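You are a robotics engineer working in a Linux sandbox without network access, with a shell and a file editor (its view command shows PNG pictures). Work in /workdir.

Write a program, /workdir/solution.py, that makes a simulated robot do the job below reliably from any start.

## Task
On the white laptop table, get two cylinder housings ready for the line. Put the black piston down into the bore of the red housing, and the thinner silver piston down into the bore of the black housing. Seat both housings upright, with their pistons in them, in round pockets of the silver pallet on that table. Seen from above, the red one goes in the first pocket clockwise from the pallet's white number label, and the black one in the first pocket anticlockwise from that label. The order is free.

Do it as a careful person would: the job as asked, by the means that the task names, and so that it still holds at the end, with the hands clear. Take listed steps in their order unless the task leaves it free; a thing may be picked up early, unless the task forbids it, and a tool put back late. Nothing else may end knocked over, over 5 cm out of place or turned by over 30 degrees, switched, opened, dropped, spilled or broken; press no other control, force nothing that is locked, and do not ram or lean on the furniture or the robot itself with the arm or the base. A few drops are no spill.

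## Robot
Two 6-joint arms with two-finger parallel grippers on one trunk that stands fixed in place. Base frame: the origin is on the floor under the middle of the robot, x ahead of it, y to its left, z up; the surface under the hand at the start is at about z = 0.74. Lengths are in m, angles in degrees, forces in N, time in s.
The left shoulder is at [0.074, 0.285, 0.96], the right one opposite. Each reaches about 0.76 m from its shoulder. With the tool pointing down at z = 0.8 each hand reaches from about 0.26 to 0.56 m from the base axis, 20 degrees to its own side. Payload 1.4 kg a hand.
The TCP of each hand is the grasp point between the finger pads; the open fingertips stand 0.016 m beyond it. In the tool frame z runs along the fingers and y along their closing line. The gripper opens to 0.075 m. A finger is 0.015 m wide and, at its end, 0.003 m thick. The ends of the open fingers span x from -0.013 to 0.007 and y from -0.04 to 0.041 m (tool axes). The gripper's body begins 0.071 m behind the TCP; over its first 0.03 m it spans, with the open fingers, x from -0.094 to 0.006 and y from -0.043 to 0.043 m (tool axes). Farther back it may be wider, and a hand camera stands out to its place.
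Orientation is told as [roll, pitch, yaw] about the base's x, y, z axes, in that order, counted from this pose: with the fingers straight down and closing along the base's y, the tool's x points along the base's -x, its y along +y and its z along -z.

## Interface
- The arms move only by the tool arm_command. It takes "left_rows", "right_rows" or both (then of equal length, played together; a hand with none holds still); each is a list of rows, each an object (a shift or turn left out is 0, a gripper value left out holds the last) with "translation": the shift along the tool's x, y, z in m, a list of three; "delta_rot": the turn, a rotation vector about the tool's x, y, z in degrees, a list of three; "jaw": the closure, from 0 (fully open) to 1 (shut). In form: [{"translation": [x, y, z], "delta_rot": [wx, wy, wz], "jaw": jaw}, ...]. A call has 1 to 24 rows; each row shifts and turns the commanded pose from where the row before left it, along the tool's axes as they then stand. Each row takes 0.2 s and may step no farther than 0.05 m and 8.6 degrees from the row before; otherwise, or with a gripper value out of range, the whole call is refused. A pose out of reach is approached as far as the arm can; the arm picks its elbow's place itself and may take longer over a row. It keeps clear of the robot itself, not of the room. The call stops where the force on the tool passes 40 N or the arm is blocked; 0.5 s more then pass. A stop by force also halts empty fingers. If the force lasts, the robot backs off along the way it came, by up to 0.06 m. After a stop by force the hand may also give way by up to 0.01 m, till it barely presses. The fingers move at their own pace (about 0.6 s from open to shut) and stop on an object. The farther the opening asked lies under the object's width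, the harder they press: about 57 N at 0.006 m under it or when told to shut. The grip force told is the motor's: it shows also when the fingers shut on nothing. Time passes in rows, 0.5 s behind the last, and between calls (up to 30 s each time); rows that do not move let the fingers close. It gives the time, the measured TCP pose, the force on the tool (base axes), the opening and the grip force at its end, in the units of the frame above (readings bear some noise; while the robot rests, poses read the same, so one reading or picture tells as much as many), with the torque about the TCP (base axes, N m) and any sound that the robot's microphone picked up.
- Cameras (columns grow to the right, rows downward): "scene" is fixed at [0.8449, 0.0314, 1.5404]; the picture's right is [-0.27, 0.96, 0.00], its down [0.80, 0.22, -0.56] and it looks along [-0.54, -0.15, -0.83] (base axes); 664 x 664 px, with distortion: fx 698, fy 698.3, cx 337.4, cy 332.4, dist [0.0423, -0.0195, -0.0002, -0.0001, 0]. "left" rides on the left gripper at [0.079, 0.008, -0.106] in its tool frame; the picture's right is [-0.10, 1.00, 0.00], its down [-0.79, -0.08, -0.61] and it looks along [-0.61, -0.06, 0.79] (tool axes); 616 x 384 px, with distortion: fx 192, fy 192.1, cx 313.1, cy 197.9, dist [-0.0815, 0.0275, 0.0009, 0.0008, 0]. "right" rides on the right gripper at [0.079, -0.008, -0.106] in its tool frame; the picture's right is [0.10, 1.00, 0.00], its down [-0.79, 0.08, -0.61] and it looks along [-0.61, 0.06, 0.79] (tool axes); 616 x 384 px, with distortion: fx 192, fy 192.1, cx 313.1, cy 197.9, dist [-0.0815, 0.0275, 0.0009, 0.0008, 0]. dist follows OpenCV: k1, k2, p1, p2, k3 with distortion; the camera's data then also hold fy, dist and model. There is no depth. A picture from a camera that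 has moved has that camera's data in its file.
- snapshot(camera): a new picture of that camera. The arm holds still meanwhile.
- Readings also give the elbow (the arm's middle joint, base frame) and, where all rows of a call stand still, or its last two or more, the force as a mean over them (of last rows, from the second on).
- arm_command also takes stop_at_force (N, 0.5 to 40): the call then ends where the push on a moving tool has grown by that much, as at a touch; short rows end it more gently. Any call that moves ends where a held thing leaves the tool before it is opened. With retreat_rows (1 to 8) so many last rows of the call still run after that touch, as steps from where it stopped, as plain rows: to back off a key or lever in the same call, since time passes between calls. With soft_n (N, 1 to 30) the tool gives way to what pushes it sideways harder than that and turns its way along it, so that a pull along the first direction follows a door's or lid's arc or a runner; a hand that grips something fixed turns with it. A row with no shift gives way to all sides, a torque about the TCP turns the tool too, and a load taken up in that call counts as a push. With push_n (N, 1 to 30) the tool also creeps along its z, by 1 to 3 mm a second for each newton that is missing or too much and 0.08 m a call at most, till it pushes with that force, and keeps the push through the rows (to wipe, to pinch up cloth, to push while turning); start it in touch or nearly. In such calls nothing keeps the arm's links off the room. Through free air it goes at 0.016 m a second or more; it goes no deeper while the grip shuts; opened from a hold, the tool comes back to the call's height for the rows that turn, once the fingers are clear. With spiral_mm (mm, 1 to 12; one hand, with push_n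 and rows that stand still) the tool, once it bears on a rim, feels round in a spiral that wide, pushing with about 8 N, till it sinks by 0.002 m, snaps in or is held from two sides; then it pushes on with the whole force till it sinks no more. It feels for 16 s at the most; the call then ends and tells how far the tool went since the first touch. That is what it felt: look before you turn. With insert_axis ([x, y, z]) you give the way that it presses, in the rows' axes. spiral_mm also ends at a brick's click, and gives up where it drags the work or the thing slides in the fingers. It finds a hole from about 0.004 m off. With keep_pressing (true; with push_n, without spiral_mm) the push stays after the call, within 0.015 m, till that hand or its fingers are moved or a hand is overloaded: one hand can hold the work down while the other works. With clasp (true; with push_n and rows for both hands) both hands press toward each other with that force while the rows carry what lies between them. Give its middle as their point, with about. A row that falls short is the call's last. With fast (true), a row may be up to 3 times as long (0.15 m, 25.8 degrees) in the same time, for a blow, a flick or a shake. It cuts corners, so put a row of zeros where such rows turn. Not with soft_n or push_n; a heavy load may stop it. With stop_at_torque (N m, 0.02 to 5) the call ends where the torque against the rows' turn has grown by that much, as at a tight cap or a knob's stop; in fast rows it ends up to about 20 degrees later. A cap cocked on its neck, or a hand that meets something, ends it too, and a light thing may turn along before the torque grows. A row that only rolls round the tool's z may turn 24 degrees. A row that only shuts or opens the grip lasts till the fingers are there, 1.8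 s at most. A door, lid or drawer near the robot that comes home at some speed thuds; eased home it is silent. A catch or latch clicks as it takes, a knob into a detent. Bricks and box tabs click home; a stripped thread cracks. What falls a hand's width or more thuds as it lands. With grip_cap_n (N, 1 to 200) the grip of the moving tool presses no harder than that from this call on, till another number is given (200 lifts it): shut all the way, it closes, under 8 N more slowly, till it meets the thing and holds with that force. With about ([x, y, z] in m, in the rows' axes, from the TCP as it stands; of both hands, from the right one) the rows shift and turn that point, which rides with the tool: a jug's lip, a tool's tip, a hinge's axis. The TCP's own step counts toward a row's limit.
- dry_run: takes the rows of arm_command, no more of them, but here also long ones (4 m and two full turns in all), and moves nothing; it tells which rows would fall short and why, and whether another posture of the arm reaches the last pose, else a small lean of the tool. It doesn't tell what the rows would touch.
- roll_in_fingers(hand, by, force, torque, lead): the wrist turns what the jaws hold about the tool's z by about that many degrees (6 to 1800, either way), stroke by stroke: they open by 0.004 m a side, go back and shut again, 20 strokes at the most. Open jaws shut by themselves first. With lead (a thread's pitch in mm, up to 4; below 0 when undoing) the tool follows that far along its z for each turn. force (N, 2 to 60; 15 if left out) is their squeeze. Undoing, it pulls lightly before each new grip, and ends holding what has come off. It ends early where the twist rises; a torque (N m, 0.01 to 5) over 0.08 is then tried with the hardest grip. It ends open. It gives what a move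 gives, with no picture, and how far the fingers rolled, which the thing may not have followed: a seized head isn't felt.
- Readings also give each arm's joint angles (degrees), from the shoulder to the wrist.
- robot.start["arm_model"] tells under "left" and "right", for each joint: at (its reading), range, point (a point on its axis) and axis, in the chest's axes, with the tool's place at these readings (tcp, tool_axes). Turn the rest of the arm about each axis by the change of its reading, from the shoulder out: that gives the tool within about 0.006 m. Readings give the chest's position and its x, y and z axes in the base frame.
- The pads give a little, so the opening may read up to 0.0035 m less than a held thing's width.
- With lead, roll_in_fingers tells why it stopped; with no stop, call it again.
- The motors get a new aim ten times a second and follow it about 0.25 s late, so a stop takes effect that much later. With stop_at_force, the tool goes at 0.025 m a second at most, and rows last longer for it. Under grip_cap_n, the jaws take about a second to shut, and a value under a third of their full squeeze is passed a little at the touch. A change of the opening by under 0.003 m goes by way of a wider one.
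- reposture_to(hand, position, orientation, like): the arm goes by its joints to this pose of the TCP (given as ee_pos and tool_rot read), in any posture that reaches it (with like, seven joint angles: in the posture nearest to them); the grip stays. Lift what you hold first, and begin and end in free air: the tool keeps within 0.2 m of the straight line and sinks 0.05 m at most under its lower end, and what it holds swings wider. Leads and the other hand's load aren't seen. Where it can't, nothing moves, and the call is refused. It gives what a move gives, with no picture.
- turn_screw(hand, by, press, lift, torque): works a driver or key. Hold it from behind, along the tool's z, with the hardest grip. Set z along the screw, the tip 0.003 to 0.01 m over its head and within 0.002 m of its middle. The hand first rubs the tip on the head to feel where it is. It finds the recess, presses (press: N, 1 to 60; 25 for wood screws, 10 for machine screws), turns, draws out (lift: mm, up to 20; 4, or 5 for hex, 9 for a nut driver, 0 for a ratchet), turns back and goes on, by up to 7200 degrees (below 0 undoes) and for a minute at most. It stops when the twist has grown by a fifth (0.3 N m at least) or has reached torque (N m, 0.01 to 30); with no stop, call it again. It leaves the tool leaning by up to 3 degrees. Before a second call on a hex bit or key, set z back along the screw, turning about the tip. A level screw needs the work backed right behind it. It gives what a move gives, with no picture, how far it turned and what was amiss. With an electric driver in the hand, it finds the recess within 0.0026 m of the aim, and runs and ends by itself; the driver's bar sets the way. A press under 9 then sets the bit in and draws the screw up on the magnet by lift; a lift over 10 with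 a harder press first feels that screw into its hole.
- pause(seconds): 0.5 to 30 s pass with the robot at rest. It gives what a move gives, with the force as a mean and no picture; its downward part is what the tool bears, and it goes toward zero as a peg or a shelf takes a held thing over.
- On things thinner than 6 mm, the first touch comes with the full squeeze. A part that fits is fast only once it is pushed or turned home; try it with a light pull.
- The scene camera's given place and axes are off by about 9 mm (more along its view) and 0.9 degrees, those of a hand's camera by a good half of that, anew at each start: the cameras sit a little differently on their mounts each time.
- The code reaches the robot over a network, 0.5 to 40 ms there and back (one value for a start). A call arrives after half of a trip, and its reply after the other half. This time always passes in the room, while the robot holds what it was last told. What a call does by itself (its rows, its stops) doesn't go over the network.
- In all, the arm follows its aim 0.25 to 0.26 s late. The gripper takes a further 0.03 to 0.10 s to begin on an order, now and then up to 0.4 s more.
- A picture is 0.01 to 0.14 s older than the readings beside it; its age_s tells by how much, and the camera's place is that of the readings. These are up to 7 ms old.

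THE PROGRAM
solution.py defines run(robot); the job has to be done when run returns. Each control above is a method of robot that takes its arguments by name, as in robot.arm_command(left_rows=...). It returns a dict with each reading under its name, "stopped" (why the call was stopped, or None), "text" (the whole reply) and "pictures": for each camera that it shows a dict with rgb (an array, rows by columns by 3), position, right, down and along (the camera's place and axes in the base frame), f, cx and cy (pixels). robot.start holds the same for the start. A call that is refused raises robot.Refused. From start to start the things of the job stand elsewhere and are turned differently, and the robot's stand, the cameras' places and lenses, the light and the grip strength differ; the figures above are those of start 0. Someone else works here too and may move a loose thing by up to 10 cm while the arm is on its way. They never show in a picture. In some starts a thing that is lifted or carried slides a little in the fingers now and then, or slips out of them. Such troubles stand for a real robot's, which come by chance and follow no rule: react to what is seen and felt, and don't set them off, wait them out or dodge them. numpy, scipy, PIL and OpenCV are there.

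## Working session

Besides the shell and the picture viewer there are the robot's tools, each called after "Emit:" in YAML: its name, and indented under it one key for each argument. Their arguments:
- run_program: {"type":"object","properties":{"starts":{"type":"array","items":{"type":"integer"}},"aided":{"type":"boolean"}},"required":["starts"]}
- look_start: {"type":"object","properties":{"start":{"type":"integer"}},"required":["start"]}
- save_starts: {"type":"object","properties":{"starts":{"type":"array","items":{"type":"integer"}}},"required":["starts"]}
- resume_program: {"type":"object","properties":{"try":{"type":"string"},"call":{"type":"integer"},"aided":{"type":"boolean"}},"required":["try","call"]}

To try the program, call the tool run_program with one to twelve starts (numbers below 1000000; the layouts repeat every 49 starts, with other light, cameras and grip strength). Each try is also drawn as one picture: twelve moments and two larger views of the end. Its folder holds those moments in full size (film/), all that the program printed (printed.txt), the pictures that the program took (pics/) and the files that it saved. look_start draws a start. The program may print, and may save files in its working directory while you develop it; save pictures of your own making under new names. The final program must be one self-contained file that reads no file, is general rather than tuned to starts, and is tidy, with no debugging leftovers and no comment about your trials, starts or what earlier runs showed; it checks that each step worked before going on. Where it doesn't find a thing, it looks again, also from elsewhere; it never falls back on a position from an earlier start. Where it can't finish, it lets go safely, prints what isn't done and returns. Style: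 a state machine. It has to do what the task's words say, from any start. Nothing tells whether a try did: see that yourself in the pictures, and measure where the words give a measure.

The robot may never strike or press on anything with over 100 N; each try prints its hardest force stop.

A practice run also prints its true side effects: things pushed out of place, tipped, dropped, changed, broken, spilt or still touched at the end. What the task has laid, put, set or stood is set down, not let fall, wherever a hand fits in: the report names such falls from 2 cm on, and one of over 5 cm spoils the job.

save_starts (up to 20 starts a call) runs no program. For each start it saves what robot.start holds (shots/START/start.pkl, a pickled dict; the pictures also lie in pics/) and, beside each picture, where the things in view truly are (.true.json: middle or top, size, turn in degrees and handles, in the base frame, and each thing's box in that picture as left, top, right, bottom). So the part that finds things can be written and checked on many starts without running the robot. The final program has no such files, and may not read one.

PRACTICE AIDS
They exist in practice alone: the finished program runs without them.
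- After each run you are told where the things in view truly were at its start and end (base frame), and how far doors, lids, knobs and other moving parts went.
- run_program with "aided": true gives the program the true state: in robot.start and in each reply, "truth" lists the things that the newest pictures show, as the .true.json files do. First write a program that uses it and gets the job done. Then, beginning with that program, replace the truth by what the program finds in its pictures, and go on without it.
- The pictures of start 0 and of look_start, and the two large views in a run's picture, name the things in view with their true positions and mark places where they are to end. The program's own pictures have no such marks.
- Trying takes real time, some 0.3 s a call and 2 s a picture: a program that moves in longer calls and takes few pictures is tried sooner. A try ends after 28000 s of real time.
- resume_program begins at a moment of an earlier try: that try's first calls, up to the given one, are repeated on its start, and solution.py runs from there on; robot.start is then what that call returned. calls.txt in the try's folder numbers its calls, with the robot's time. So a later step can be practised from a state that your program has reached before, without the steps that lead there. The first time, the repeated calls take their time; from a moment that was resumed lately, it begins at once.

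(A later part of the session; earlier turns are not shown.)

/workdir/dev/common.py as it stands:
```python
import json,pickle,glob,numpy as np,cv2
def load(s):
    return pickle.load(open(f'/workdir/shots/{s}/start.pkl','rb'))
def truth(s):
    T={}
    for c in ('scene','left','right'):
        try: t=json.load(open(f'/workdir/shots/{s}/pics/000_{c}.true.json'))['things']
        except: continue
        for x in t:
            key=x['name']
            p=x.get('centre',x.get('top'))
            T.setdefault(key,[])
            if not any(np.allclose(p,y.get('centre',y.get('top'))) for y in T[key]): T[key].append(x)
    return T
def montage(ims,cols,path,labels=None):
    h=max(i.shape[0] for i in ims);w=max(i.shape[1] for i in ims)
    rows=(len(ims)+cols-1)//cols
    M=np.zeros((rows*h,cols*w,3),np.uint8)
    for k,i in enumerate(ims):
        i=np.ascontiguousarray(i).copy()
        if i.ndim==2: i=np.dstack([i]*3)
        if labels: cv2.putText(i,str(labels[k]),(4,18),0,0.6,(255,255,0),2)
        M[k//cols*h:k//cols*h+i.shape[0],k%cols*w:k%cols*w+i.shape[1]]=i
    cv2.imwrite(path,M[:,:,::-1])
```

```bash
cd /workdir/dev; cat src/00_head.py src/10_kinematics.py src/20_edges.py
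```

```text
"""Put two pistons into their cylinder housings and seat the housings in the pallet.

Lengths are in metres and angles in radians. Poses are 4 x 4 matrices in the base frame.
"""
import itertools
from dataclasses import dataclass, field

import cv2
import numpy as np

DEG = np.pi / 180
MM = 0.001
X, Y, Z = np.eye(3)
TABLE_Z = 0.74


# ---------------------------------------------------------------- geometry

def turn(vector):
    """Rotation matrix of a rotation vector."""
    return cv2.Rodrigues(np.array(vector, float))[0]


def turn_of(rotation):
    """Rotation vector of a rotation matrix."""
    return cv2.Rodrigues(np.ascontiguousarray(rotation))[0].ravel()


def frame(origin=(0, 0, 0), rotation=np.eye(3)):
    pose = np.eye(4)
    pose[:3, :3], pose[:3, 3] = rotation, origin
    return pose


def inverse(pose):
    return frame(-pose[:3, 3] @ pose[:3, :3], pose[:3, :3].T)


def carry(pose, points):
    """Points given in the frame `pose`, in the frame that `pose` is given in."""
    return np.asarray(points) @ pose[:3, :3].T + pose[:3, 3]


def shifted(pose, shift):
    return frame(pose[:3, 3] + shift, pose[:3, :3])


def twisted(pose, twist):
    """The pose shifted by twist[:3] and turned about its own origin by twist[3:]."""
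    return frame(pose[:3, 3] + twist[:3], turn(twist[3:]) @ pose[:3, :3])


def twist_between(start, end):
    return np.r_[end[:3, 3] - start[:3, 3], turn_of(end[:3, :3] @ start[:3, :3].T)]


def length(vectors):
    return np.linalg.norm(vectors, axis=-1)


def unit(vectors):
    return vectors / np.maximum(length(vectors), 1e-12)[..., None]


def heading(angle):
    return np.stack([np.cos(angle), np.sin(angle), 0 * angle], -1)


def angle_between(a, b):
    return np.arccos(np.clip(np.sum(unit(a) * unit(b), -1), -1, 1))
# ---------------------------------------------------------------- kinematics
# Joints are counted as on the right arm: swing, shoulder, elbow, wrist pitch, wrist yaw, roll.

SHOULDER_OUT, SHOULDER_Z = 0.02, 0.96
UPPER_ARM = 0.264
FOREARM = np.array([0.245, 0.0, 0.06])
WRIST_LINK = 0.074
TCP_FROM_WRIST = np.array([0.044, 0.0, 0.1663])
TOOL_AT_HOME = turn(90 * DEG * Y)
TOOL_DOWN = np.diag([-1.0, 1.0, -1.0])
JOINT_LOW = np.array([-140, -85, 20, -86, -80, -116]) * DEG
JOINT_HIGH = np.array([140, 115, 170, 86, 80, 116]) * DEG


def turns(axis, angles):
    """Rotation matrices about a coordinate axis, for any array of angles."""
    skew = np.cross(np.eye(3), axis)
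    angles = np.asarray(angles)[..., None, None]
    return np.eye(3) + np.sin(angles) * skew + (1 - np.cos(angles)) * (skew @ skew)


def link_frames(base, joints):
    """(origin, axes) of the six joints and of the tool; joints may be an array of postures."""
    swing, shoulder, elbow, pitch, yaw, roll = np.moveaxis(joints, -1, 0)
    steps = [(np.zeros(3), Z, swing), (SHOULDER_OUT * X, Y, shoulder), (UPPER_ARM * Z, Y, elbow - 90 * DEG),
             (FOREARM, Y, pitch), (WRIST_LINK * X, -Z, yaw), (np.zeros(3), X, roll)]
    origin, axes, links = base, np.eye(3), []
    for offset, axis, angle in steps:
        origin = origin + axes @ offset
        axes = axes @ turns(axis, angle)
        links.append((origin, axes))
    axes = axes @ TOOL_AT_HOME
    return links + [(origin + axes @ TCP_FROM_WRIST, axes)]


def tool_pose(base, joints):
    return frame(*link_frames(base, joints)[-1])


def jacobian(base, joints, point):
    """Shift and turn of a point that rides with the tool, per unit turn of each joint."""
    links = link_frames(base, joints)
    axes = [rotation @ axis for (_, rotation), axis in zip(links, (Z, Y, Y, Y, -Z, X))]
    return np.array([np.r_[np.cross(axis, point - origin), axis] for (origin, _), axis in zip(links, axes)]).T


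def solve_joints(base, poses):
    """Elbow-up joint angles for a tool pose or an array of them; nan where the arm is too short."""
    rotation = poses[..., :3, :3]
    wrist = poses[..., :3, 3] - rotation @ TCP_FROM_WRIST - base
    swing = np.arctan2(wrist[..., 1], wrist[..., 0])
    rest = turns(Z, -swing) @ rotation @ TOOL_AT_HOME.T
    slope = np.arctan2(-rest[..., 2, 0], rest[..., 0, 0])
    yaw = -np.arcsin(np.clip(rest[..., 1, 0], -1, 1))
    roll = np.arctan2(-rest[..., 1, 2], rest[..., 1, 1])
    out = length(wrist[..., :2]) - SHOULDER_OUT - WRIST_LINK * np.cos(slope)
    up = wrist[..., 2] + WRIST_LINK * np.sin(slope)
    forearm = length(FOREARM)
    cosine = (out ** 2 + up ** 2 - UPPER_ARM ** 2 - forearm ** 2) / (2 * UPPER_ARM * forearm)
    bend = np.arccos(np.where(np.abs(cosine) <= 1, cosine, np.nan))
    shoulder = np.arctan2(out, up) - np.arctan2(forearm * np.sin(bend), UPPER_ARM + forearm * np.cos(bend))
    elbow = bend + np.arctan2(FOREARM[2], FOREARM[0])
    return np.stack([swing, shoulder, elbow, slope - shoulder - elbow + 90 * DEG, yaw, roll], -1)


def joint_room(joints):
    """How far the tightest joint is from its limit; negative where the posture is out of reach."""
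    return np.nan_to_num(np.minimum(joints - JOINT_LOW, JOINT_HIGH - joints).min(-1), nan=-1.0)


def tool_axes(azimuth, lean, roll):
    """Tool pointing down, rolled about its fingers, then leant so that they point toward `azimuth`."""
    return turns(Z, azimuth) @ turns(Y, -np.asarray(lean)) @ TOOL_DOWN @ turns(Z, roll)
# ---------------------------------------------------------------- pictures and outline fitting
# An outline is an array of edge samples: point, tangent, outward normal and the sign of the
# step in brightness along that normal (0 where either may show).

GREY = np.array([0.3, 0.5, 0.2], np.float32)
GAMMA = 2.2


def camera_pose(picture):
    axes = np.array([picture["right"], picture["down"], picture["along"]]).T
    left, _, right = np.linalg.svd(axes)
    return frame(picture["position"], left @ right)


class View:
    """A picture with its lens and the camera's pose; `hidden` marks what the fingers cover."""

    def __init__(self, picture, pose):
        self.rgb = picture["rgb"].astype(np.float32)
        self.light = (self.rgb / 255) ** GAMMA
        self.pose = pose
        self.focal = np.array([picture["f"], picture["fy"]])
        self.middle = np.array([picture["cx"], picture["cy"]])
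        self.lens = np.array(picture["dist"], float)
        self.size = np.array(self.rgb.shape[1::-1])
        self.hidden = np.zeros(self.rgb.shape[:2], np.uint8)

    @property
    def eye(self):
        return self.pose[:3, 3]

    def project(self, points):
        local = (points - self.eye) @ self.pose[:3, :3]
        x, y = (local[..., i] / np.maximum(local[..., 2], 1e-4) for i in (0, 1))
        k1, k2, p1, p2, k3 = self.lens
        r2 = np.minimum(x * x + y * y, 1.2 * np.sum((self.middle / self.focal) ** 2))
        gain = 1 + r2 * (k1 + r2 * (k2 + r2 * k3)) + 2 * (p1 * y + p2 * x).clip(-0.01, 0.01)
        return np.stack([x * gain + p2 * r2, y * gain + p1 * r2], -1) * self.focal + self.middle

    def on_level(self, pixels, z):
        """Where the rays through these pixels meet the level plane at height z."""
        flat = (np.reshape(pixels, (-1, 1, 2)) - self.middle) / self.focal
        flat = cv2.undistortPoints(flat, np.eye(3), self.lens)[:, 0]
        rays = np.c_[flat, np.ones(len(flat))] @ self.pose[:3, :3].T
        return self.eye + rays * ((z - self.eye[2]) / np.minimum(rays[:, 2:], -1e-3))

    def shows(self, pixels, border=3):
        inside = np.all((pixels >= border) & (pixels < self.size - border), -1)
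        columns, rows = np.moveaxis(np.clip(pixels, 0, self.size - 1).astype(int), -1, 0)
        return inside & (self.hidden[rows, columns] == 0)

    def scale(self, point):
        """Pixels per metre at a point."""
        return self.focal[0] / length(point - self.eye)


def sample(image, pixels, method=cv2.INTER_LINEAR):
    grid = np.atleast_2d(np.clip(pixels, -1e4, 1e4)).astype(np.float32)
    grid = grid.reshape(len(grid), -1, 2)
    values = cv2.remap(image, grid, None, method, borderMode=cv2.BORDER_REPLICATE)
    return values.reshape(pixels.shape[:-1] + image.shape[2:])


def ring(radius, z, count, sign, centre=(0, 0)):
    out = heading((np.arange(count) + 0.5) * 2 * np.pi / count)
    return np.c_[radius * out + [*centre, z], np.cross(Z, out), out, np.full(count, sign)]


def line(start, end, count, out, sign):
    start, end = np.array(start, float), np.array(end, float)
    points = start + np.outer((np.arange(count) + 0.5) / count, end - start)
    return np.c_[points, np.tile([*unit(end - start), *out, sign], (count, 1))]


def polygon(corners, spacing, sign):
    """Level polygon through corners given anticlockwise."""
    corners = np.c_[corners, np.zeros(len(corners))]
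    return np.vstack([line(a, b, max(2, int(length(b - a) / spacing)), np.cross(unit(b - a), Z), sign)
                      for a, b in zip(corners, np.roll(corners, -1, 0))])


def in_picture(view, edges, pose):
    """Edge samples as points in the room, as pixels, and as unit normals in the picture."""
    points = carry(pose, edges[:, :3])
    pixels = view.project(points)
    along, out = (view.project(points + 1e-4 * edges[:, i:i + 3] @ pose[:3, :3].T) - pixels for i in (3, 6))
    normals = unit(along)[:, ::-1] * [1, -1]
    return points, pixels, normals * np.sign(np.sum(normals * out, 1))[:, None]


def nearest_steps(light, pixels, normals, signs, reach):
    """Offset along each normal to the most telling step in brightness, and that step's height.

    The lens blurs light, not pixel values, so a step's middle is sought in linear light.
    """
    offsets = np.arange(-reach - 1.5, reach + 1.6, 0.5)
    rays = pixels[:, None] + offsets[:, None] * normals[:, None]
    sideways = (normals[:, ::-1] * [0.7, -0.7])[:, None]
    profile = sum(sample(light, rays + k * sideways, cv2.INTER_CUBIC) for k in (-1, 0, 1)) / 3
    shown = 255 * profile.clip(0) ** (1 / GAMMA)
    slope, height = profile[:, 2:] - profile[:, :-2], np.abs(shown[:, 3:-1] - shown[:, 1:-3])
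    slope = np.where(signs[:, None] == 0, np.abs(slope), slope * signs[:, None])
    before, peak, after, offsets = slope[:, :-2], slope[:, 1:-1], slope[:, 2:], offsets[2:-2]
    merit = height * ((peak >= before) & (peak >= after) & (peak > 0)) * np.exp(-0.5 * (offsets / reach) ** 2)
    best = (np.arange(len(pixels)), merit.argmax(1))
    bend = np.minimum((before - 2 * peak + after)[best], -1e-9)
    found = merit[best] > 0
    return found * (offsets[best[1]] + 0.25 * (before - after)[best] / bend), found * height[best]


@dataclass
class Fit:
    pose: np.ndarray
    covariance: np.ndarray      # of a twist of the pose
    support: float              # share of the visible samples that lie on an edge
    seen: float                 # share of the samples that are visible


def fit_outline(view, shape, guess, spread, axes=np.eye(3), reach=4.0):
    """Pose at which a shape's outline lies on the picture's edges.

    `spread` says how far the pose may be from the guess, along and about `axes`.
    """
    light = view.light @ shape.channel
    basis = np.kron(np.eye(2), axes)
    prior = basis @ np.diag(np.asarray(spread) ** -2.0) @ basis.T
    pose = guess
    for reach in (reach, reach, 0.5 * reach + 0.75, 1.5, 1.5, 1.5):
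        edges = shape.outline(carry(inverse(pose), view.eye))
        points, pixels, normals = in_picture(view, edges, pose)
        offsets, steps = nearest_steps(light, pixels, normals, edges[:, 9], reach)
        visible = view.shows(pixels)
        trust = visible * steps ** 2 / (steps ** 2 + shape.faint ** 2)
        moves = np.array([axis + 0 * points for axis in np.eye(3)] + [np.cross(axis, points - pose[:3, 3]) for axis in np.eye(3)])
        slopes = np.sum((view.project(points + 1e-5 * moves) - pixels) * normals, -1).T / 1e-5
        twist, pull = np.zeros(6), prior @ twist_between(pose, guess)
        for tolerance in np.array([1, 0.5, 0.25, 0.25, 0.25]) * reach:
            weights = trust / (1 + ((offsets - slopes @ twist) / tolerance) ** 2)
            information = slopes.T @ (slopes * weights[:, None]) / 0.5 ** 2 + prior
            twist = np.linalg.solve(information, slopes.T @ (weights * offsets) / 0.5 ** 2 + pull)
        pose = twisted(pose, twist)
    return Fit(pose, np.linalg.inv(information), weights.sum() / max(visible.sum(), 1), visible.mean())


def best_shift(view, shape, guess, shifts):
    """The guess moved by that one of the shifts at which its outline meets the most edges."""
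    image = cv2.GaussianBlur(view.rgb @ shape.channel, (0, 0), 0.8)
    edges = shape.outline(carry(inverse(guess), view.eye))
    points, _, normals = in_picture(view, edges, guess)
    pixels = view.project(points + shifts[:, None])
    steps = sample(image, pixels + normals) - sample(image, pixels - normals)
    steps = np.where(edges[:, 9] == 0, 0.5 * np.abs(steps), steps * edges[:, 9])
    scores = np.mean(np.tanh(steps / (3 * shape.faint)) * view.shows(pixels), 1)
    return shifted(guess, shifts[scores.argmax()]), scores.max()


def grid(*axes):
    return np.stack(np.meshgrid(*axes, indexing="ij"), -1).reshape(-1, len(axes))


def span(half, step):
    count = int(round(half / step))
    return np.arange(-count, count + 1) * step
```

```bash
cd /workdir/dev; cat src/30_shapes.py src/40_arm.py src/50_find.py
```

```text
# ---------------------------------------------------------------- the things and their outlines

@dataclass(frozen=True)
class Turned:
    """A turned part: cylinders (radius, foot, top) stacked on its z axis, and rings on its top face."""
    cylinders: tuple
    rings: tuple                # (radius, sign)
    tint: tuple = tuple(GREY)
    faint: float = 6.0          # a step in brightness that is only half believed
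    shiny: bool = False

    @property
    def channel(self):
        return np.array(self.tint, np.float32)

    @property
    def radius(self):
        return self.cylinders[0][0]

    @property
    def height(self):
        return self.cylinders[-1][2]

    def outline(self, eye):
        edges, distance = [], max(length(eye[:2]), 1e-6)
        for radius, foot, top in self.cylinders:
            for z, beyond in ((foot, eye[2] < foot), (top, eye[2] > top)):
                circle = ring(radius, z, int(12 + 1500 * radius), 1)
                crease = beyond & (circle[:, 6:8] @ eye[:2] > radius)
                if self.shiny and z == top:
                    circle[:, 9] = np.where(crease, -1, 0)
                elif z == foot > 0 and not self.shiny:
                    continue
                edges.append(circle if self.shiny else circle[~crease])
            if distance > radius and top - foot > 5 * MM:
                for side in (-1, 1):
                    out = heading(np.arctan2(eye[1], eye[0]) + side * np.arccos(radius / distance))
                    count = int(600 * (top - foot) * distance / length(eye)) + 1
                    edges.append(line(radius * out + foot * Z, radius * out + top * Z, count, out, 1))
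        edges += [ring(radius, self.height, int(8 + 1500 * radius), sign) for radius, sign in self.rings]
        edges = np.vstack(edges)
        return edges[~self.covers(edges[:, :3], eye)]

    def covers(self, points, eye):
        """Whether the part stands between each point and the eye."""
        rays, covered = eye - points, np.zeros(len(points), bool)
        rise = np.where(np.abs(rays[:, 2]) < 1e-9, 1e-9, rays[:, 2])
        closest = -np.sum(points[:, :2] * rays[:, :2], 1) / np.maximum(length(rays[:, :2]) ** 2, 1e-12)
        for radius, foot, top in self.cylinders:
            ends = np.sort((np.array([[foot + 1e-5], [top - 1e-5]]) - points[:, 2]) / rise, 0).clip(0, 1)
            nearest = points + np.clip(closest, *ends)[:, None] * rays
            covered |= (ends[1] > ends[0]) & (length(nearest[:, :2]) < radius - 0.05 * MM)
        return covered


HOUSING_BODY = ((19.9 * MM, 0, 25 * MM),)
BORE_FLOOR = 3 * MM
RED_HOUSING = Turned(HOUSING_BODY, ((10.5 * MM, 1),), tint=(0, 1, 0))
BLACK_HOUSING = Turned(HOUSING_BODY, ((8.5 * MM, 1),))
SILVER_HOUSING = Turned(HOUSING_BODY, ((10.5 * MM, 1),), faint=3.0, shiny=True)
BLACK_PISTON = Turned(((10 * MM, 0, 3 * MM), (4 * MM, 3 * MM, 24 * MM)), (), tint=(1, 0, 0))
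SILVER_PISTON = Turned(((8 * MM, 0, 3 * MM), (4 * MM, 3 * MM, 24 * MM)), ((2.2 * MM, 1),), faint=3.0, shiny=True)


class Pallet:
    """The pallet's top face; its x axis points at the number label."""
    channel, faint = GREY, 6.0
    top_z = 0.781
    half_size = np.array([62, 88.5]) * MM
    pocket = np.array([34, 55.5]) * MM
    pocket_depth = 4 * MM
    edges = np.vstack(
        [ring(20.6 * MM, 0.25 * MM, 48, 1, (sx * 34 * MM, sy * 55.5 * MM)) for sx in (-1, 1) for sy in (-1, 1)]
        + [ring(4.1 * MM, 0, 12, 1, (sx * 11 * MM, sy * 72.5 * MM)) for sx in (-1, 1) for sy in (-1, 1)]
        + [ring(2.6 * MM, 0, 12, 1),
           polygon(np.array([[41, -23.2], [56.6, -23.2], [56.6, 27.2], [41, 27.2]]) * MM, 2 * MM, -1),
           polygon(np.array([[57.2, -71.3], [57.2, 71.3], [46.2, 82.3], [-46.2, 82.3], [-57.2, 71.3],
                             [-57.2, -71.3], [-46.2, -82.3], [46.2, -82.3]]) * MM, 4 * MM, 0)])

    @classmethod
    def outline(cls, eye):
        return cls.edges


@dataclass
class Fingers:
    """The two fingers at a given opening, in the tool frame."""
    width: float
    channel, faint = GREY, 8.0
    # One finger, with y counted outward from its pad: three corners of its back, three of its pad.
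    corners = np.array([[6.8, 2.95, 15.4], [6.9, 7.65, -11.8], [7.2, 18.1, -37.3],
                        [-2.6, 0, 17.1], [-16.8, 0, 1.6], [-32.6, 0, -22.6]]) * MM

    def placed(self, points, side):
        return (points + 0.5 * self.width * Y) * [1, side, 1]

    def outline(self, eye):
        edges = []
        for side in (-1, 1):
            corners = self.placed(self.corners, side)
            for first, count, out in ((0, 12, 1), (1, 10, 1), (3, 5, -1), (4, 8, -1)):
                start, step = corners[first], corners[first + 1] - corners[first]
                edges.append(line(start + 0.12 * step, start + 0.85 * step, count, side * out * Y, 1))
            tip = corners[0] - side * 1.4 * MM * Y
            edges.append(line(tip - 0.3 * MM * Y, tip + 0.3 * MM * Y, 3, Z, 1))
        return np.vstack(edges)

    def hide(self, view, tool):
        """Mark in a hand camera's view what the fingers cover."""
        root = np.array([[7, 32, -66], [7, 0, -66], [-75, 0, -66], [7, 0, -12]]) * MM
        tip = np.r_[self.corners[[0, 1, 3, 4]], [[6.7 * MM, 0, 15.3 * MM], root[3]]]
        for side, block in itertools.product((-1, 1), (tip, np.r_[self.corners[[1, 2, 4, 5]], root])):
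            pixels = view.project(carry(tool, self.placed(block, side))).clip(-2000, 2000)
            cv2.fillConvexPoly(view.hidden, cv2.convexHull(np.round(pixels).astype(np.int32)), 1)
        view.hidden = cv2.dilate(view.hidden, np.ones((4, 4), np.uint8))
# ---------------------------------------------------------------- one arm

FULL_OPEN = 0.075
ROW_SHIFT, ROW_TURN, ROWS_A_CALL = 0.04, 8 * DEG, 24
STICTION = np.array([0.22, 0.7, 0.6, 0.4, 0.3, 0.25]) * DEG     # how far a joint trails its aim


class Arm:
    """Moves one arm and keeps an estimate of how its true joint angles differ from the readings."""

    def __init__(self, robot, side):
        self.robot, self.side = robot, side
        self.outward = -1 if side == "right" else 1
        shoulder_axis = robot.start["arm_model"][side]["point"][0]
        self.base = np.array([shoulder_axis[0], shoulder_axis[1], SHOULDER_Z])
        self.take(robot.start)
        self.aim = self.read.copy()
        self.mount = inverse(tool_pose(self.base, self.read)) @ camera_pose(robot.start["pictures"][side])
        self.offsets = np.zeros(6)
        self.doubt = np.eye(6) * (3 * DEG) ** 2
        self.last_seen_at = self.read

    def take(self, reply):
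        roll, pitch, yaw = np.radians(reply[self.side + "_tool_rot"])
        rotation = turn(yaw * Z) @ turn(pitch * Y) @ turn(roll * X) @ TOOL_DOWN
        self.read = solve_joints(self.base, frame(reply[self.side + "_ee_pos"], rotation))
        self.width = reply[self.side + "_width"]

    @property
    def joints(self):
        return self.read + self.offsets

    @property
    def tool(self):
        return tool_pose(self.base, self.joints)

    def command(self, aims, opening=None, **options):
        """Play joint aims, one a row; whether they all ran."""
        for first in range(0, len(aims), ROWS_A_CALL):
            rows, before = [], tool_pose(self.base, self.aim)
            for self.aim in aims[first:first + ROWS_A_CALL]:
                after = tool_pose(self.base, self.aim)
                step, before = inverse(before) @ after, after
                rows.append({"translation": step[:3, 3].tolist(), "delta_rot": (turn_of(step[:3, :3]) / DEG).tolist()})
                if opening is not None:
                    rows[-1]["jaw"] = float(np.clip(1 - opening / FULL_OPEN, 0, 1))
            self.reply = reply = self.robot.arm_command(**{self.side + "_rows": rows}, **options)
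            self.take(reply)
            if reply["stopped"] or "out of reach" in reply["text"]:
                self.aim = self.read.copy()
                return False
        return True

    def rows_to(self, start, end, pace=1.0):
        """Joint aims on the straight line between two postures, in steps that a row may take."""
        for count in itertools.count(1):
            aims = np.linspace(start, end, count + 1)
            origins, axes = link_frames(self.base, aims)[-1]
            cosines = (np.sum(axes[1:] * axes[:-1], (1, 2)) - 1) / 2
            if length(np.diff(origins, axis=0)).max() <= pace * ROW_SHIFT and cosines.min() >= np.cos(pace * ROW_TURN):
                return list(aims[1:])

    def travel(self, postures, pace=1.0, opening=None, **options):
        """Go through true postures, aiming past each by what the joints' friction holds back."""
        aims, before = [self.aim], self.joints
        for posture in postures:
            lead = STICTION * np.tanh((posture - before) / (0.15 * DEG))
            aims += self.rows_to(aims[-1], posture - self.offsets + lead, pace)
            before = posture
        return self.command(aims[1:], opening, **options)

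    def shake_to(self, aim, size=2.0, rows=8):
        """A dying shake about an aim, which lets the joints come to rest on it."""
        swings = size * np.linspace(1, 0.35, rows) * (-1) ** np.arange(rows)
        return self.command(list(aim + np.outer(swings, STICTION)) + [aim])

    def set_opening(self, opening, **options):
        self.command([self.read, self.read], opening, **options)

    def look(self):
        picture = self.robot.snapshot(camera=self.side)["pictures"][self.side]
        moved = length((self.read - self.last_seen_at) * [1, 1, 1, 1, 1, 0.5])
        self.doubt += np.eye(6) * ((0.05 * DEG) ** 2 + (0.015 * moved) ** 2)
        self.last_seen_at = self.read
        view = View(picture, self.tool @ self.mount)
        Fingers(self.width).hide(view, self.tool)
        return view

    def correct(self, view, slopes, errors, noise):
        """Kalman update of the offsets by errors that depend on them with these slopes."""
        gain = self.doubt @ slopes.T @ np.linalg.inv(slopes @ self.doubt @ slopes.T + noise)
        self.offsets = self.offsets + gain @ errors
        self.doubt = self.doubt - gain @ slopes @ self.doubt
        view.pose = self.tool @ self.mount

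    def find_mount(self, view):
        """Place the camera on the hand from where it sees the open fingers; whether they were clear."""
        bare = View.__new__(View)
        vars(bare).update(vars(view), pose=self.mount, hidden=0 * view.hidden)
        shifts = grid(span(0.016, MM), span(0.016, MM), span(0.012, 3 * MM)) @ self.mount[:3, :3].T
        guess, _ = best_shift(bare, Fingers(self.width), frame(), shifts)
        fit = fit_outline(bare, Fingers(self.width), guess, [0.01] * 3 + [0.3 * DEG] * 3, reach=3)
        if fit.support < 0.55:
            return False
        self.mount = inverse(fit.pose) @ self.mount
        view.pose, view.hidden = self.tool @ self.mount, bare.hidden
        Fingers(self.width).hide(view, self.tool)
        return True
# ---------------------------------------------------------------- finding things

def level_picture(view, image, centre, half, step, z):
    """The picture as it would look from straight above, for things at height z."""
    offsets = span(half, step)
    places = np.stack(np.broadcast_arrays(centre[0] + offsets, centre[1] + offsets[:, None], z), -1)
    pixels = view.project(places)
    return sample(image, pixels) * view.shows(pixels, 1).reshape(pixels.shape[:2] + (1,) * (image.ndim - 2)), places


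def fine_detail(image):
    return np.clip(image - cv2.medianBlur(cv2.medianBlur(image, 5), 5), -0.12, 0.12)


def pallet_pattern(step):
    x, y = np.meshgrid(*[span(0.09, step / 3)] * 2)
    pocket = np.hypot(np.abs(x) - Pallet.pocket[0], np.abs(y) - Pallet.pocket[1]) - 21 * MM
    shade = -0.35 * np.exp(np.minimum(pocket, 0) / (3 * MM)) * (pocket < 0)
    shade -= 0.4 * (np.hypot(np.abs(x) - 11 * MM, np.abs(y) - 72.5 * MM) < 4 * MM) + 0.8 * (np.hypot(x, y) < 3 * MM)
    across, along = np.abs(x - 48.7 * MM), np.abs(y - 2 * MM)
    shade += 0.35 * ((across < 7.7 * MM) & (along < 25 * MM)) - 0.8 * ((across < 3 * MM) & (along < 21 * MM))
    shade = cv2.blur(shade.astype(np.float32), (3, 3))[::3, ::3]
    return cv2.GaussianBlur(fine_detail(np.ascontiguousarray(shade)), (0, 0), 0.7)


def search_pallet(view, centre, half):
    """Best match of the pallet's pattern of pockets, screws and label within `half` of a place."""
    step = 2 * MM
    grey = cv2.GaussianBlur(view.rgb @ GREY, (0, 0), 0.6)
    level, places = level_picture(view, grey, centre, half + 0.09, step, Pallet.top_z)
    detail, pattern = fine_detail(np.log(level.clip(0) + 15)), pallet_pattern(step)
    middle, matches = len(pattern) // 2, []
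    for yaw in range(0, 360, 4):
        turned = cv2.warpAffine(pattern, cv2.getRotationMatrix2D((middle, middle), -yaw, 1), pattern.shape)
        _, score, _, (column, row) = cv2.minMaxLoc(cv2.matchTemplate(detail, turned, cv2.TM_CCORR))
        matches.append((score, yaw, row + middle, column + middle))
    _, yaw, row, column = max(matches)
    return fit_outline(view, Pallet, frame(places[row, column], turn(yaw * DEG * Z)), [0.02] * 3 + [0.1] * 3, reach=6)
```

```bash
cd /workdir/runs; for s in 35 13 26 2; do echo "== $s"; grep -E "HTRIAL|PTRIAL|find|width|^pallet|offsets|mount|STOP" 011_start$s/printed.txt | cut -c1-230 | head -40; done
```

```text
== 35
mount True [  82.17  -11.5  -108.87]
pallet 0.69 [-1.49 -3.83 -2.59  0.29  1.   -1.32]
pallet 0.59 [-0.47  3.17  1.67  0.39  0.17 -0.11]
pallet 0.73 [ 0.08 -0.14  0.8  -0.52 -0.11 -0.14]
offsets [ 0.39 -0.48  0.75 -0.93  0.58 -1.21]
   find r20 sc 0.90 sup 0.74 dz -1.6 [ 470.33 -227.2   740.  ]
   find r20 sc 0.88 sup 0.65 dz -0.1 [ 470.55 -226.08  740.  ]
   find r20 sc 0.88 sup 0.63 dz 0.4 [ 470.12 -225.39  740.  ]
   width 0.039 21.4 [ 1.79 -0.32 -0.61]
HTRIAL 0 dy 0 tilt 7 before [-7.21 -0.27  9.97] slid [1.69 0.46 2.15] flat [ 1.94 -0.36 -0.16] open [ 1.94 -0.31 -0.27] => at [-0.2  -0.18  0.25] axis [-0.96 -0.51] sup 0.56 truth [ 0.38 -0.09  0.79]
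   width 0.0394 29.4 [-1.53 -1.61 -2.92]
HTRIAL 1 dy 1 tilt 7 before [-6.55  0.87 12.38] slid [ 1.02 -0.17  1.91] flat [ 1.45 -0.42  0.36] open [1.31 0.07 0.37] => at [-0.19  0.36  0.34] axis [-1.69 -0.06] sup 0.59 truth [ 0.38 -0.09  0.79]
   width 0.0392 29.0 [-0.95 -0.98 -3.34]
HTRIAL 2 dy -2 tilt 7 before [-4.08 -2.37 11.13] slid [ 0.04 -1.67  4.16] flat [ 0.85 -0.21  0.59] open [0.14 0.3  0.26] => at [-0.25 -0.08  0.24] axis [-1.86 -0.57] sup 0.59 truth [ 0.38 -0.09  0.79]
   width 0.0392 30.3 [-0.95 -0.84 -2.31]
HTRIAL 3 dy 3 tilt 7 before [-3.8   2.74 12.09] slid [-0.9   1.74  3.62] flat [0.79 0.32 0.71] open [ 0.56  0.04 -0.06] => at [-0.27  0.44  0.17] axis [-1.56  0.01] sup 0.64 truth [ 0.38 -0.09  0.79]
   width 0.0391 29.9 [-1.4  -0.9  -2.71]
HTRIAL 4 dy 0 tilt 0 before [-6.12 -0.07 10.38] slid [ 0.63 -0.19  0.3 ] flat [ 0.36 -0.28 -0.15] open [ 0.18 -0.63 -0.74] => at [ 0.8   0.18 -0.1 ] axis [-2.15 -0.29] sup 0.59 truth [ 0.38 -0.09  0.79]
   width 0.039 28.9 [-1.34 -1.31 -3.02]
HTRIAL 5 dy -1.5 tilt 0 before [-4.42 -1.32 10.7 ] slid [ 0.08 -1.07  2.69] flat [-0.1  -1.44  2.35] open [-0.13 -0.89  2.84] => at [-0.62 -2.12  2.11] axis [2.91 6.57] sup 0.57 truth [ 0.38 -0.09  0.79]
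   width 0.0392 29.0 [-2.18 -1.65 -2.97]
HTRIAL 6 dy 2 tilt 10 before [-4.81  1.69 13.39] slid [3.02 1.04 1.91] flat [3.7  0.64 1.72] open [4.05 1.44 2.01] => at [-0.08  0.36  0.24] axis [-1.52  0.4 ] sup 0.61 truth [ 0.38 -0.09  0.79]
   width 0.0394 30.2 [ 0.89  0.49 -2.21]
HTRIAL 7 dy 0 tilt 7 before [-5.56  0.25  9.99] slid [0.68 0.23 1.63] flat [ 0.98 -0.19  0.27] open [1.   0.04 0.27] => at [-0.07  0.3   0.09] axis [-1.3  -0.31] sup 0.59 truth [ 0.38 -0.09  0.79]
   find r8 sc 0.62 sup 0.39 dz -1.3 [ 518.62 -319.68  740.  ]
   find r8 sc 0.75 sup 0.43 dz 0.4 [ 519.89 -320.14  740.  ]
   find r8 sc 0.70 sup 0.41 dz -0.5 [ 520.49 -319.58  740.  ]
   width 0.008 8.8 [-0.96 -0.18 -0.33]
PTRIAL 0 dy 0 tilt 20 before [-11.84   0.34   6.49] slid [ 1.48  0.76 -7.86] flat [ -1.43   1.23 -11.77]
PTRIAL 1 dy 1 tilt 20 before [-8.26  0.66  6.61] slid [-0.48  0.89 -7.14] flat [ -1.46   0.31 -12.68]
PTRIAL 2 dy -1 tilt 20 before [-5.01 -1.09  5.41] slid [ 0.19  0.37 -5.52] flat [ -1.96   1.05 -11.1 ]
PTRIAL 3 dy 2 tilt 20 before [-6.66  1.69  2.5 ] slid [ 1.34  0.61 -6.87] flat [ -1.77   0.16 -11.58]
PTRIAL 4 dy -2 tilt 20 before [-6.54 -1.85  7.44] slid [ 0.47 -0.79 -6.41] flat [ -0.64  -0.14 -11.92]
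PTRIAL 5 dy 0 tilt 10 before [-8.06 -0.31  8.23] slid [ 0.61 -1.01 -7.57] flat [ -1.25  -1.18 -11.76]
PTRIAL 6 dy 1 tilt 10 before [-5.03  1.08  3.45] slid [ 3.51  1.29 -5.92] flat [ -1.17   0.56 -12.37]
PTRIAL 7 dy 0 tilt 0 before [-9.72 -0.27  3.17] slid [ 1.81  0.03 -9.37] flat [ -2.99   0.43 -12.39]
PTRIAL 8 dy 1.5 tilt 30 before [-5.05  1.44  1.67] slid [ 0.32  0.45 -5.14] flat [ -0.32   0.41 -12.25]
PTRIAL 9 dy -3 tilt 20 before [-7.37 -3.03  7.56] slid [ 1.08 -2.17 -6.81] flat [ -0.07  -0.61 -12.23]
PTRIAL 10 dy 0 tilt 20 before [-7.05  0.36  5.55] slid [ 1.01  0.47 -7.09] flat [ -0.06   1.29 -11.55]
== 13
mount True [  74.68   -5.31 -107.55]
pallet 0.69 [-4.5   0.24 -2.1   0.61  1.19  0.66]
pallet 0.55 [ 0.11  2.95 -0.65  0.45  0.55  0.09]
pallet 0.65 [-1.71  0.73  2.26 -0.54 -0.08  0.15]
offsets [ 0.8  -0.65  0.69 -0.87  1.4   1.43]
   find r20 sc 0.93 sup 0.79 dz -0.3 [ 522.29 -343.22  740.  ]
   find r20 sc -0.07 sup 0.01 dz -1.4 [ 517.34 -343.24  740.  ]
   find r20 sc -0.02 sup 0.01 dz 2.3 [ 515.36 -340.11  740.  ]
   width 0.0514 0.2 [ 6.02 -3.17  1.74]
HTRIAL 0 dy 0 tilt 7 before [-5.49 -0.08 11.74] slid [ 4.06  0.04 -2.15] flat [-0.68  0.34 -6.43] open [-0.71  1.16 -6.83] => at [-1.92 -0.39  4.66] axis [5.53 2.31] sup 0.27 truth [ 0.55 -0.28  0.75]
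   width 0.0226 0.0 [-2.92 -0.97 -1.03]
HTRIAL 1 dy 1 tilt 7 before [-8.49  1.8  13.29] slid [ 3.29  1.95 -1.73] flat [-1.02  1.55 -7.04] open [-1.29  2.55 -7.45] => at [-1.11  1.3  -0.53] axis [17.09  1.69] sup 0.20 truth [ 0.55 -0.28  0.75]
   width 0.0154 0.0 [-5.76 -0.68 -2.28]
HTRIAL 2 dy -2 tilt 7 before [-3.41 -1.83 14.41] slid [ 3.47 -1.72 -1.82] flat [ 3.74 -2.09 -3.78] open [ 3.98  0.63 -3.49] => at [-0.39  2.92  2.91] axis [ 0.01 -4.74] sup 0.19 truth [ 0.55 -0.28  0.75]
   width 0.015 0.1 [ -5.04  -1.43 -12.18]
HTRIAL 3 dy 3 tilt 7 before [-3.41  3.6  17.7 ] slid [1.97 3.8  3.52] flat [1.85 3.99 5.89] open [2.29 3.48 6.63] => at [5.   4.1  4.09] axis [-15.48  -4.86] sup 0.15 truth [ 0.55 -0.28  0.75]
   width 0.0153 0.1 [-2.2   1.57 -4.66]
HTRIAL 4 dy 0 tilt 0 before [-9.91  1.12 12.17] slid [ 2.9   2.4  -2.62] flat [ 2.16  2.9  -3.18] open [ 4.11  6.61 -1.94] => at [1.99 4.3  0.08] axis [-6.82 -5.2 ] sup 0.07 truth [ 0.55 -0.28  0.75]
   width 0.0151 0.0 [-4.95  1.01 -7.55]
HTRIAL 5 dy -1.5 tilt 0 before [-11.76   1.21  11.73] slid [ 1.9   2.91 -0.75] flat [ 1.98  3.36 -0.74] open [2.58 4.77 0.73] => at [2.63 4.9  1.25] axis [ -9.02 -11.14] sup 0.11 truth [ 0.55 -0.28  0.75]
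   width 0.0151 0.1 [-7.91  2.41 -7.48]
HTRIAL 6 dy 2 tilt 10 before [-9.95  4.86 11.61] slid [ 1.67  6.34 -1.61] flat [3.66 6.57 1.83] open [5.36 4.45 3.48] => at [ 1.52 -0.35  2.12] axis [-5.75  0.02] sup 0.07 truth [ 0.55 -0.28  0.75]
   width 0.0348 0.0 [-4.27  1.1  -2.82]
HTRIAL 7 dy 0 tilt 7 before [-6.16  2.69  9.  ] slid [ 1.62  4.79 -3.15] flat [ 4.84  5.18 -3.96] open [ 6.1   4.42 -0.53] => at [-1.   -1.06  0.73] axis [ 4.26 12.5 ] sup 0.08 truth [ 0.55 -0.28  0.75]
   find r8 sc 0.13 sup 0.18 dz -0.5 [ 530.69 -409.43  740.  ]
   find r8 sc 0.06 sup 0.12 dz -1.7 [ 530.08 -416.04  740.  ]
   find r8 sc 0.07 sup 0.12 dz 2.5 [ 536.32 -416.44  740.  ]
   width 0.0001 46.1 [-9.34  3.48 -2.03]
PTRIAL 0 dy 0 tilt 20 before [-8.4   2.31  6.72] slid [ 3.62  3.55 -6.94] flat [-2.24  3.94 -9.59]
PTRIAL 1 dy 1 tilt 20 before [-7.57  3.66  4.31] slid [ 3.88  5.66 -7.14] flat [ -2.65   6.52 -10.74]
PTRIAL 2 dy -1 tilt 20 before [-13.31   0.94   1.27] slid [ 2.98  2.46 -7.38] flat [ -2.97   3.49 -10.88]
PTRIAL 3 dy 2 tilt 20 before [-14.58   3.5    1.27] slid [ 3.84  5.39 -6.51] flat [ -3.08   6.9  -11.31]
PTRIAL 4 dy -2 tilt 20 before [-14.88  -0.33  -0.31] slid [ 3.61  1.17 -6.4 ] flat [ -3.05   1.35 -10.24]
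PTRIAL 5 dy 0 tilt 10 before [-15.24   0.46   2.44] slid [ 4.17  2.04 -6.94] flat [-2.21  2.3  -9.72]
PTRIAL 6 dy 1 tilt 10 before [-12.27   1.33   1.31] slid [ 3.05  2.33 -8.05] flat [-2.45  2.34 -9.79]
PTRIAL 7 dy 0 tilt 0 before [-15.57   0.42   1.19] slid [ 3.95  1.65 -6.86] flat [ -5.14   1.44 -12.84]
PTRIAL 8 dy 1.5 tilt 30 before [-19.15   2.21   1.82] slid [ 5.47  2.31 -7.38] flat [ -3.64   2.32 -11.  ]
PTRIAL 9 dy -3 tilt 20 before [-4.71 -3.61  5.69] slid [ 2.04 -3.67 -7.98] flat [ -3.19  -2.43 -10.92]
PTRIAL 10 dy 0 tilt 20 before [-14.56   1.77  -2.2 ] slid [ 2.22  2.77 -8.58] flat [ -3.96   3.35 -11.39]
== 26
mount True [  76.42   -1.68 -106.3 ]
pallet 0.69 [-0.62 31.27 16.84  5.74 -2.58 -1.35]
pallet 0.36 [-6.54  4.42 12.24  2.33 -4.78 -0.07]
pallet 0.14 [  2.84   8.07 -12.65  -1.57  -8.35  -3.02]
offsets [-10.21   9.92 -13.44  15.41  -8.57 -11.91]
   find r20 sc 0.16 sup 0.12 dz -0.2 [ 460.86 -128.48  740.  ]
   find r20 sc 0.19 sup 0.09 dz -0.0 [ 460.63 -134.38  740.  ]
   find r20 sc 0.16 sup 0.06 dz 1.8 [ 458.1  -138.51  740.  ]
   width 0.0451 0.0 [ 5.32  5.73 -0.76]
HTRIAL 0 dy 0 tilt 7 before [-8.5   0.38 16.16] slid [ 3.75  0.14 -3.29] flat [-0.78  0.22 -6.47] open [-1.27  0.34 -6.92] => at [ 0.75 -2.83  3.04] axis [-4.13 12.93] sup 0.10 truth [ 0.46 -0.1   0.75]
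   width 0.0247 0.1 [-0.89 -1.82  0.64]
HTRIAL 1 dy 1 tilt 7 before [-5.42  1.05 13.39] slid [ 5.47  0.91 -2.51] flat [-0.1   1.23 -4.97] open [-0.17  1.53 -5.38] => at [1.91 1.48 2.71] axis [-9.24 -6.82] sup 0.11 truth [ 0.46 -0.1   0.75]
   width 0.0343 0.1 [-0.3  -2.1   1.92]
HTRIAL 2 dy -2 tilt 7 before [-6.93 -2.01 17.9 ] slid [ 4.72 -1.8  -2.66] flat [ 0.55 -1.67 -5.05] open [-0.47 -0.69 -3.72] => at [0.98 1.79 1.82] axis [-11.21   3.55] sup 0.09 truth [ 0.46 -0.1   0.75]
   width 0.035 0.0 [ 1.04 -0.23  7.74]
HTRIAL 3 dy 3 tilt 7 before [ 3.35  2.12 23.9 ] slid [6.44 1.82 1.28] flat [ 0.62  1.54 -1.96] open [0.8  1.84 1.99] => at [-2.75  1.28 -1.92] axis [10.39 -1.46] sup 0.10 truth [ 0.46 -0.1   0.75]
   width 0.0304 0.0 [ 0.53 -2.32  5.1 ]
HTRIAL 4 dy 0 tilt 0 before [ 2.94 -0.1  24.77] slid [ 7.62 -0.7  -0.84] flat [ 2.18 -0.78 -3.79] open [ 4.16 -0.88  0.51] => at [-0.29  2.39  0.84] axis [-6.32  2.94] sup 0.12 truth [ 0.46 -0.1   0.75]
   width 0.0354 0.0 [1.08 1.86 5.23]
HTRIAL 5 dy -1.5 tilt 0 before [-3.24 -1.69 16.27] slid [ 7.15 -2.08 -1.23] flat [ 1.71 -2.27 -4.43] open [ 1.62 -2.36 -1.75] => at [-0.41  2.56 -0.88] axis [-0.8  -0.42] sup 0.11 truth [ 0.46 -0.1   0.75]
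   width 0.035 0.0 [2.48 1.76 4.76]
HTRIAL 6 dy 2 tilt 10 before [ 1.26  1.41 20.18] slid [7.02 0.85 0.77] flat [ 2.53 -0.04 -2.62] open [ 2.45 -0.33  0.06] => at [0.42 3.27 0.34] axis [ 0.99 -5.38] sup 0.10 truth [ 0.46 -0.1   0.75]
   width 0.0353 0.1 [2.12 1.35 4.71]
HTRIAL 7 dy 0 tilt 7 before [-1.8  -0.11 17.89] slid [ 5.12 -0.77  0.48] flat [ 1.39 -0.68 -2.93] open [ 2.44 -0.38  0.2 ] => at [-0.16  0.25  4.63] axis [-6.53  2.48] sup 0.09 truth [ 0.46 -0.1   0.75]
   find r8 sc 0.11 sup 0.08 dz 0.6 [ 552.79 -280.13  740.  ]
   find r8 sc 0.11 sup 0.08 dz 0.2 [ 547.85 -273.01  740.  ]
   find r8 sc 0.05 sup 0.08 dz -1.5 [ 542.8  -268.54  740.  ]
   width 0.0051 0.0 [5.87 1.05 5.74]
PTRIAL 0 dy 0 tilt 20 before [ 4.89  1.08 26.51] slid [ 6.25  0.24 -4.95] flat [ 2.17 -1.15 -6.81]
PTRIAL 1 dy 1 tilt 20 before [-5.29  1.36  7.26] slid [ 7.32  0.57 -4.99] flat [ 2.39 -0.36 -7.35]
PTRIAL 2 dy -1 tilt 20 before [ 2.3  -1.18 12.28] slid [ 6.39 -2.52 -5.9 ] flat [ 1.67 -3.06 -7.99]
PTRIAL 3 dy 2 tilt 20 before [1.55 1.72 6.96] slid [ 9.57  0.74 -4.2 ] flat [ 1.34 -0.9  -7.98]
PTRIAL 4 dy -2 tilt 20 before [-4.97 -1.97  6.61] slid [ 6.88 -2.29 -8.12] flat [ 0.98 -4.14 -8.18]
PTRIAL 5 dy 0 tilt 10 before [10.62 -0.63 15.37] slid [ 8.74 -2.23 -5.45] flat [ 1.29 -3.32 -8.95]
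PTRIAL 6 dy 1 tilt 10 before [ 1.72  0.94 17.68] slid [ 5.11 -0.11 -9.18] flat [ 1.31 -1.11 -8.34]
PTRIAL 7 dy 0 tilt 0 before [ 0.02 -1.5  23.62] slid [ 5.69 -2.45 -6.56] flat [ 2.03 -3.36 -8.66]
PTRIAL 8 dy 1.5 tilt 30 before [-5.81  1.47 13.65] slid [ 6.61  0.35 -6.37] flat [ 1.02 -1.13 -8.4 ]
PTRIAL 9 dy -3 tilt 20 before [11.79 -3.36 26.99] slid [ 5.53 -4.34 -6.52] flat [ 1.73 -5.8  -8.37]
PTRIAL 10 dy 0 tilt 20 before [-4.3  -0.75 10.33] slid [ 4.41 -2.79 -7.09] flat [ 0.19 -4.41 -7.19]
== 2
mount True [  74.49  -13.14 -100.04]
pallet 0.69 [ 0.23  2.43 -0.99  1.38 -0.2  -0.99]
pallet 0.63 [0.39 2.68 4.25 0.14 0.29 0.03]
pallet 0.71 [-1.37 -1.26 -1.24 -0.47 -0.01 -0.11]
offsets [ 0.33  0.61 -0.76  0.83  0.9  -0.76]
   find r20 sc 0.94 sup 0.79 dz -1.9 [ 476.19 -179.11  740.  ]
   find r20 sc 0.94 sup 0.67 dz -0.2 [ 475.78 -178.83  740.  ]
   find r20 sc 0.93 sup 0.64 dz -0.4 [ 475.76 -178.22  740.  ]
   width 0.045 0.0 [2.31 1.35 0.65]
HTRIAL 0 dy 0 tilt 7 before [-7.19  0.38 11.37] slid [1.64 1.26 2.21] flat [ 2.39  1.53 -0.11] open [ 2.47  1.32 -0.11] => at [1.24 0.23 0.03] axis [-1.67 -0.43] sup 0.52 truth [ 0.3  -0.09  0.79]
   width 0.0395 16.7 [-2.15 -1.86 -2.65]
HTRIAL 1 dy 1 tilt 7 before [-4.41  0.77 11.57] slid [1.84 0.27 1.13] flat [ 2.63  0.23 -0.53] open [ 2.62  0.51 -0.53] => at [ 1.02  0.25 -0.08] axis [-1.72  0.62] sup 0.59 truth [ 0.3  -0.09  0.79]
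   width 0.0394 21.1 [-1.42 -2.14 -2.3 ]
HTRIAL 2 dy -2 tilt 7 before [-3.19 -1.72 11.77] slid [1.09 0.04 1.71] flat [ 2.07 -0.39 -0.43] open [ 1.66 -0.6  -0.62] => at [ 0.35 -0.66  0.  ] axis [-1.46 -0.16] sup 0.61 truth [ 0.3  -0.09  0.79]
   width 0.0395 27.3 [-2.8  -1.36 -2.85]
HTRIAL 3 dy 3 tilt 7 before [-2.95  2.73 10.53] slid [0.65 0.7  1.22] flat [ 1.46  0.52 -0.56] open [ 1.38  0.63 -0.67] => at [0.28 0.4  0.05] axis [-1.7   0.88] sup 0.54 truth [ 0.3  -0.09  0.79]
   width 0.0394 24.2 [-2.32 -0.68 -1.95]
HTRIAL 4 dy 0 tilt 0 before [-5.33 -0.08 11.9 ] slid [9.33 0.72 2.59] flat [9.26 0.7  2.44] open [4.81 0.31 0.98] => at [-1.64 -0.21  3.9 ] axis [5.1  0.43] sup 0.36 truth [ 0.3  -0.08  0.79]
   width 0.0393 19.5 [-2.18 -2.47 -2.57]
HTRIAL 5 dy -1.5 tilt 0 before [-7.8  -1.51 12.83] slid [-2.92 -1.24  7.92] flat [-3.12 -0.55  7.44] open [-5.59 -0.76  4.11] => at [-1.78 -0.72  7.18] axis [-3.83 -1.31] sup 0.35 truth [ 0.3  -0.09  0.79]
   width 0.0399 19.2 [-1.27 -1.56 -2.08]
HTRIAL 6 dy 2 tilt 10 before [-4.26  2.26 11.2 ] slid [0.82 2.21 6.72] flat [3.74 2.51 5.06] open [4.26 2.25 5.47] => at [-1.55 -0.23  7.3 ] axis [-6.48  2.56] sup 0.38 truth [ 0.3  -0.09  0.79]
   width 0.0392 21.5 [-3.44 -1.9  -4.52]
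HTRIAL 7 dy 0 tilt 7 before [-3.19  0.12  7.83] slid [-2.19  0.64  7.03] flat [0.17 1.17 5.8 ] open [1.05 1.61 5.73] => at [2.57 1.77 2.85] axis [-7.34 -4.76] sup 0.70 truth [ 0.3  -0.09  0.79]
   find r8 sc 0.74 sup 0.47 dz -2.0 [ 573.79 -310.08  740.  ]
   find r8 sc 0.13 sup 0.09 dz 2.5 [ 576.17 -313.9   740.  ]
   find r8 sc 0.11 sup 0.09 dz 0.3 [ 577.9  -309.05  740.  ]
   width 0.0001 19.2 [-3.8  -6.73 -3.18]
PTRIAL 0 dy 0 tilt 20 before [-11.17   0.76   2.83] slid [  1.73   1.41 -10.29] flat [ -2.56   1.6  -11.28]
PTRIAL 1 dy 1 tilt 20 before [-6.97  1.16  3.8 ] slid [ 4.05  1.6  -9.54] flat [ -1.59   2.3  -10.47]
PTRIAL 2 dy -1 tilt 20 before [-6.27 -0.63  5.78] slid [ 5.98  0.63 -8.91] flat [ -1.87   0.45 -11.2 ]
PTRIAL 3 dy 2 tilt 20 before [-5.77  1.96  7.56] slid [ 4.51  2.72 -9.75] flat [ -1.62   2.29 -10.99]
PTRIAL 4 dy -2 tilt 20 before [-5.47 -2.01  5.27] slid [ 4.62 -1.82 -8.99] flat [ -2.52  -2.08 -11.07]
PTRIAL 5 dy 0 tilt 10 before [-7.7   0.29  7.07] slid [  2.18   0.47 -10.45] flat [ -0.56   0.36 -11.3 ]
PTRIAL 6 dy 1 tilt 10 before [-7.    0.67  4.56] slid [  1.87   0.84 -11.02] flat [ -2.35  -0.05 -10.7 ]
PTRIAL 7 dy 0 tilt 0 before [-8.74  0.89  4.51] slid [  1.17   1.77 -11.52] flat [-0.56  1.27 -9.41]
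PTRIAL 8 dy 1.5 tilt 30 before [-6.32  2.37  0.53] slid [ 5.41  2.52 -9.88] flat [ -1.84   3.14 -11.3 ]
PTRIAL 9 dy -3 tilt 20 before [-12.09  -1.47   2.09] slid [ 6.08 -0.   -8.84] flat [ -1.36   0.67 -12.21]
PTRIAL 10 dy 0 tilt 20 before [-5.18 -0.29  5.54] slid [ 6.23  1.19 -9.17] flat [ -0.47   1.78 -11.33]
```

```bash
cd /workdir/dev; ls ../runs/011_start2 ../runs/011_start2/pics | head -30; cat > v1.py <<'E'
from viz import *
ims=[load(s)['pictures']['scene']['rgb'] for s in (5,12,31,38,42,26)]
montage(ims,3,'/workdir/pics/m.png',(5,12,31,38,42,26))
E
python v1.py
```

```text
../runs/011_start2:
calls.txt
film
film.png
log.pkl
pics
printed.txt
solution.py

../runs/011_start2/pics:
000_left.json
000_left.png
000_right.json
000_right.png
000_scene.json
000_scene.png
004_right.json
004_right.png
006_right.json
006_right.png
008_right.json
008_right.png
012_right.json
012_right.png
014_right.json
014_right.png
016_right.json
016_right.png
020_right.json
020_right.png
```

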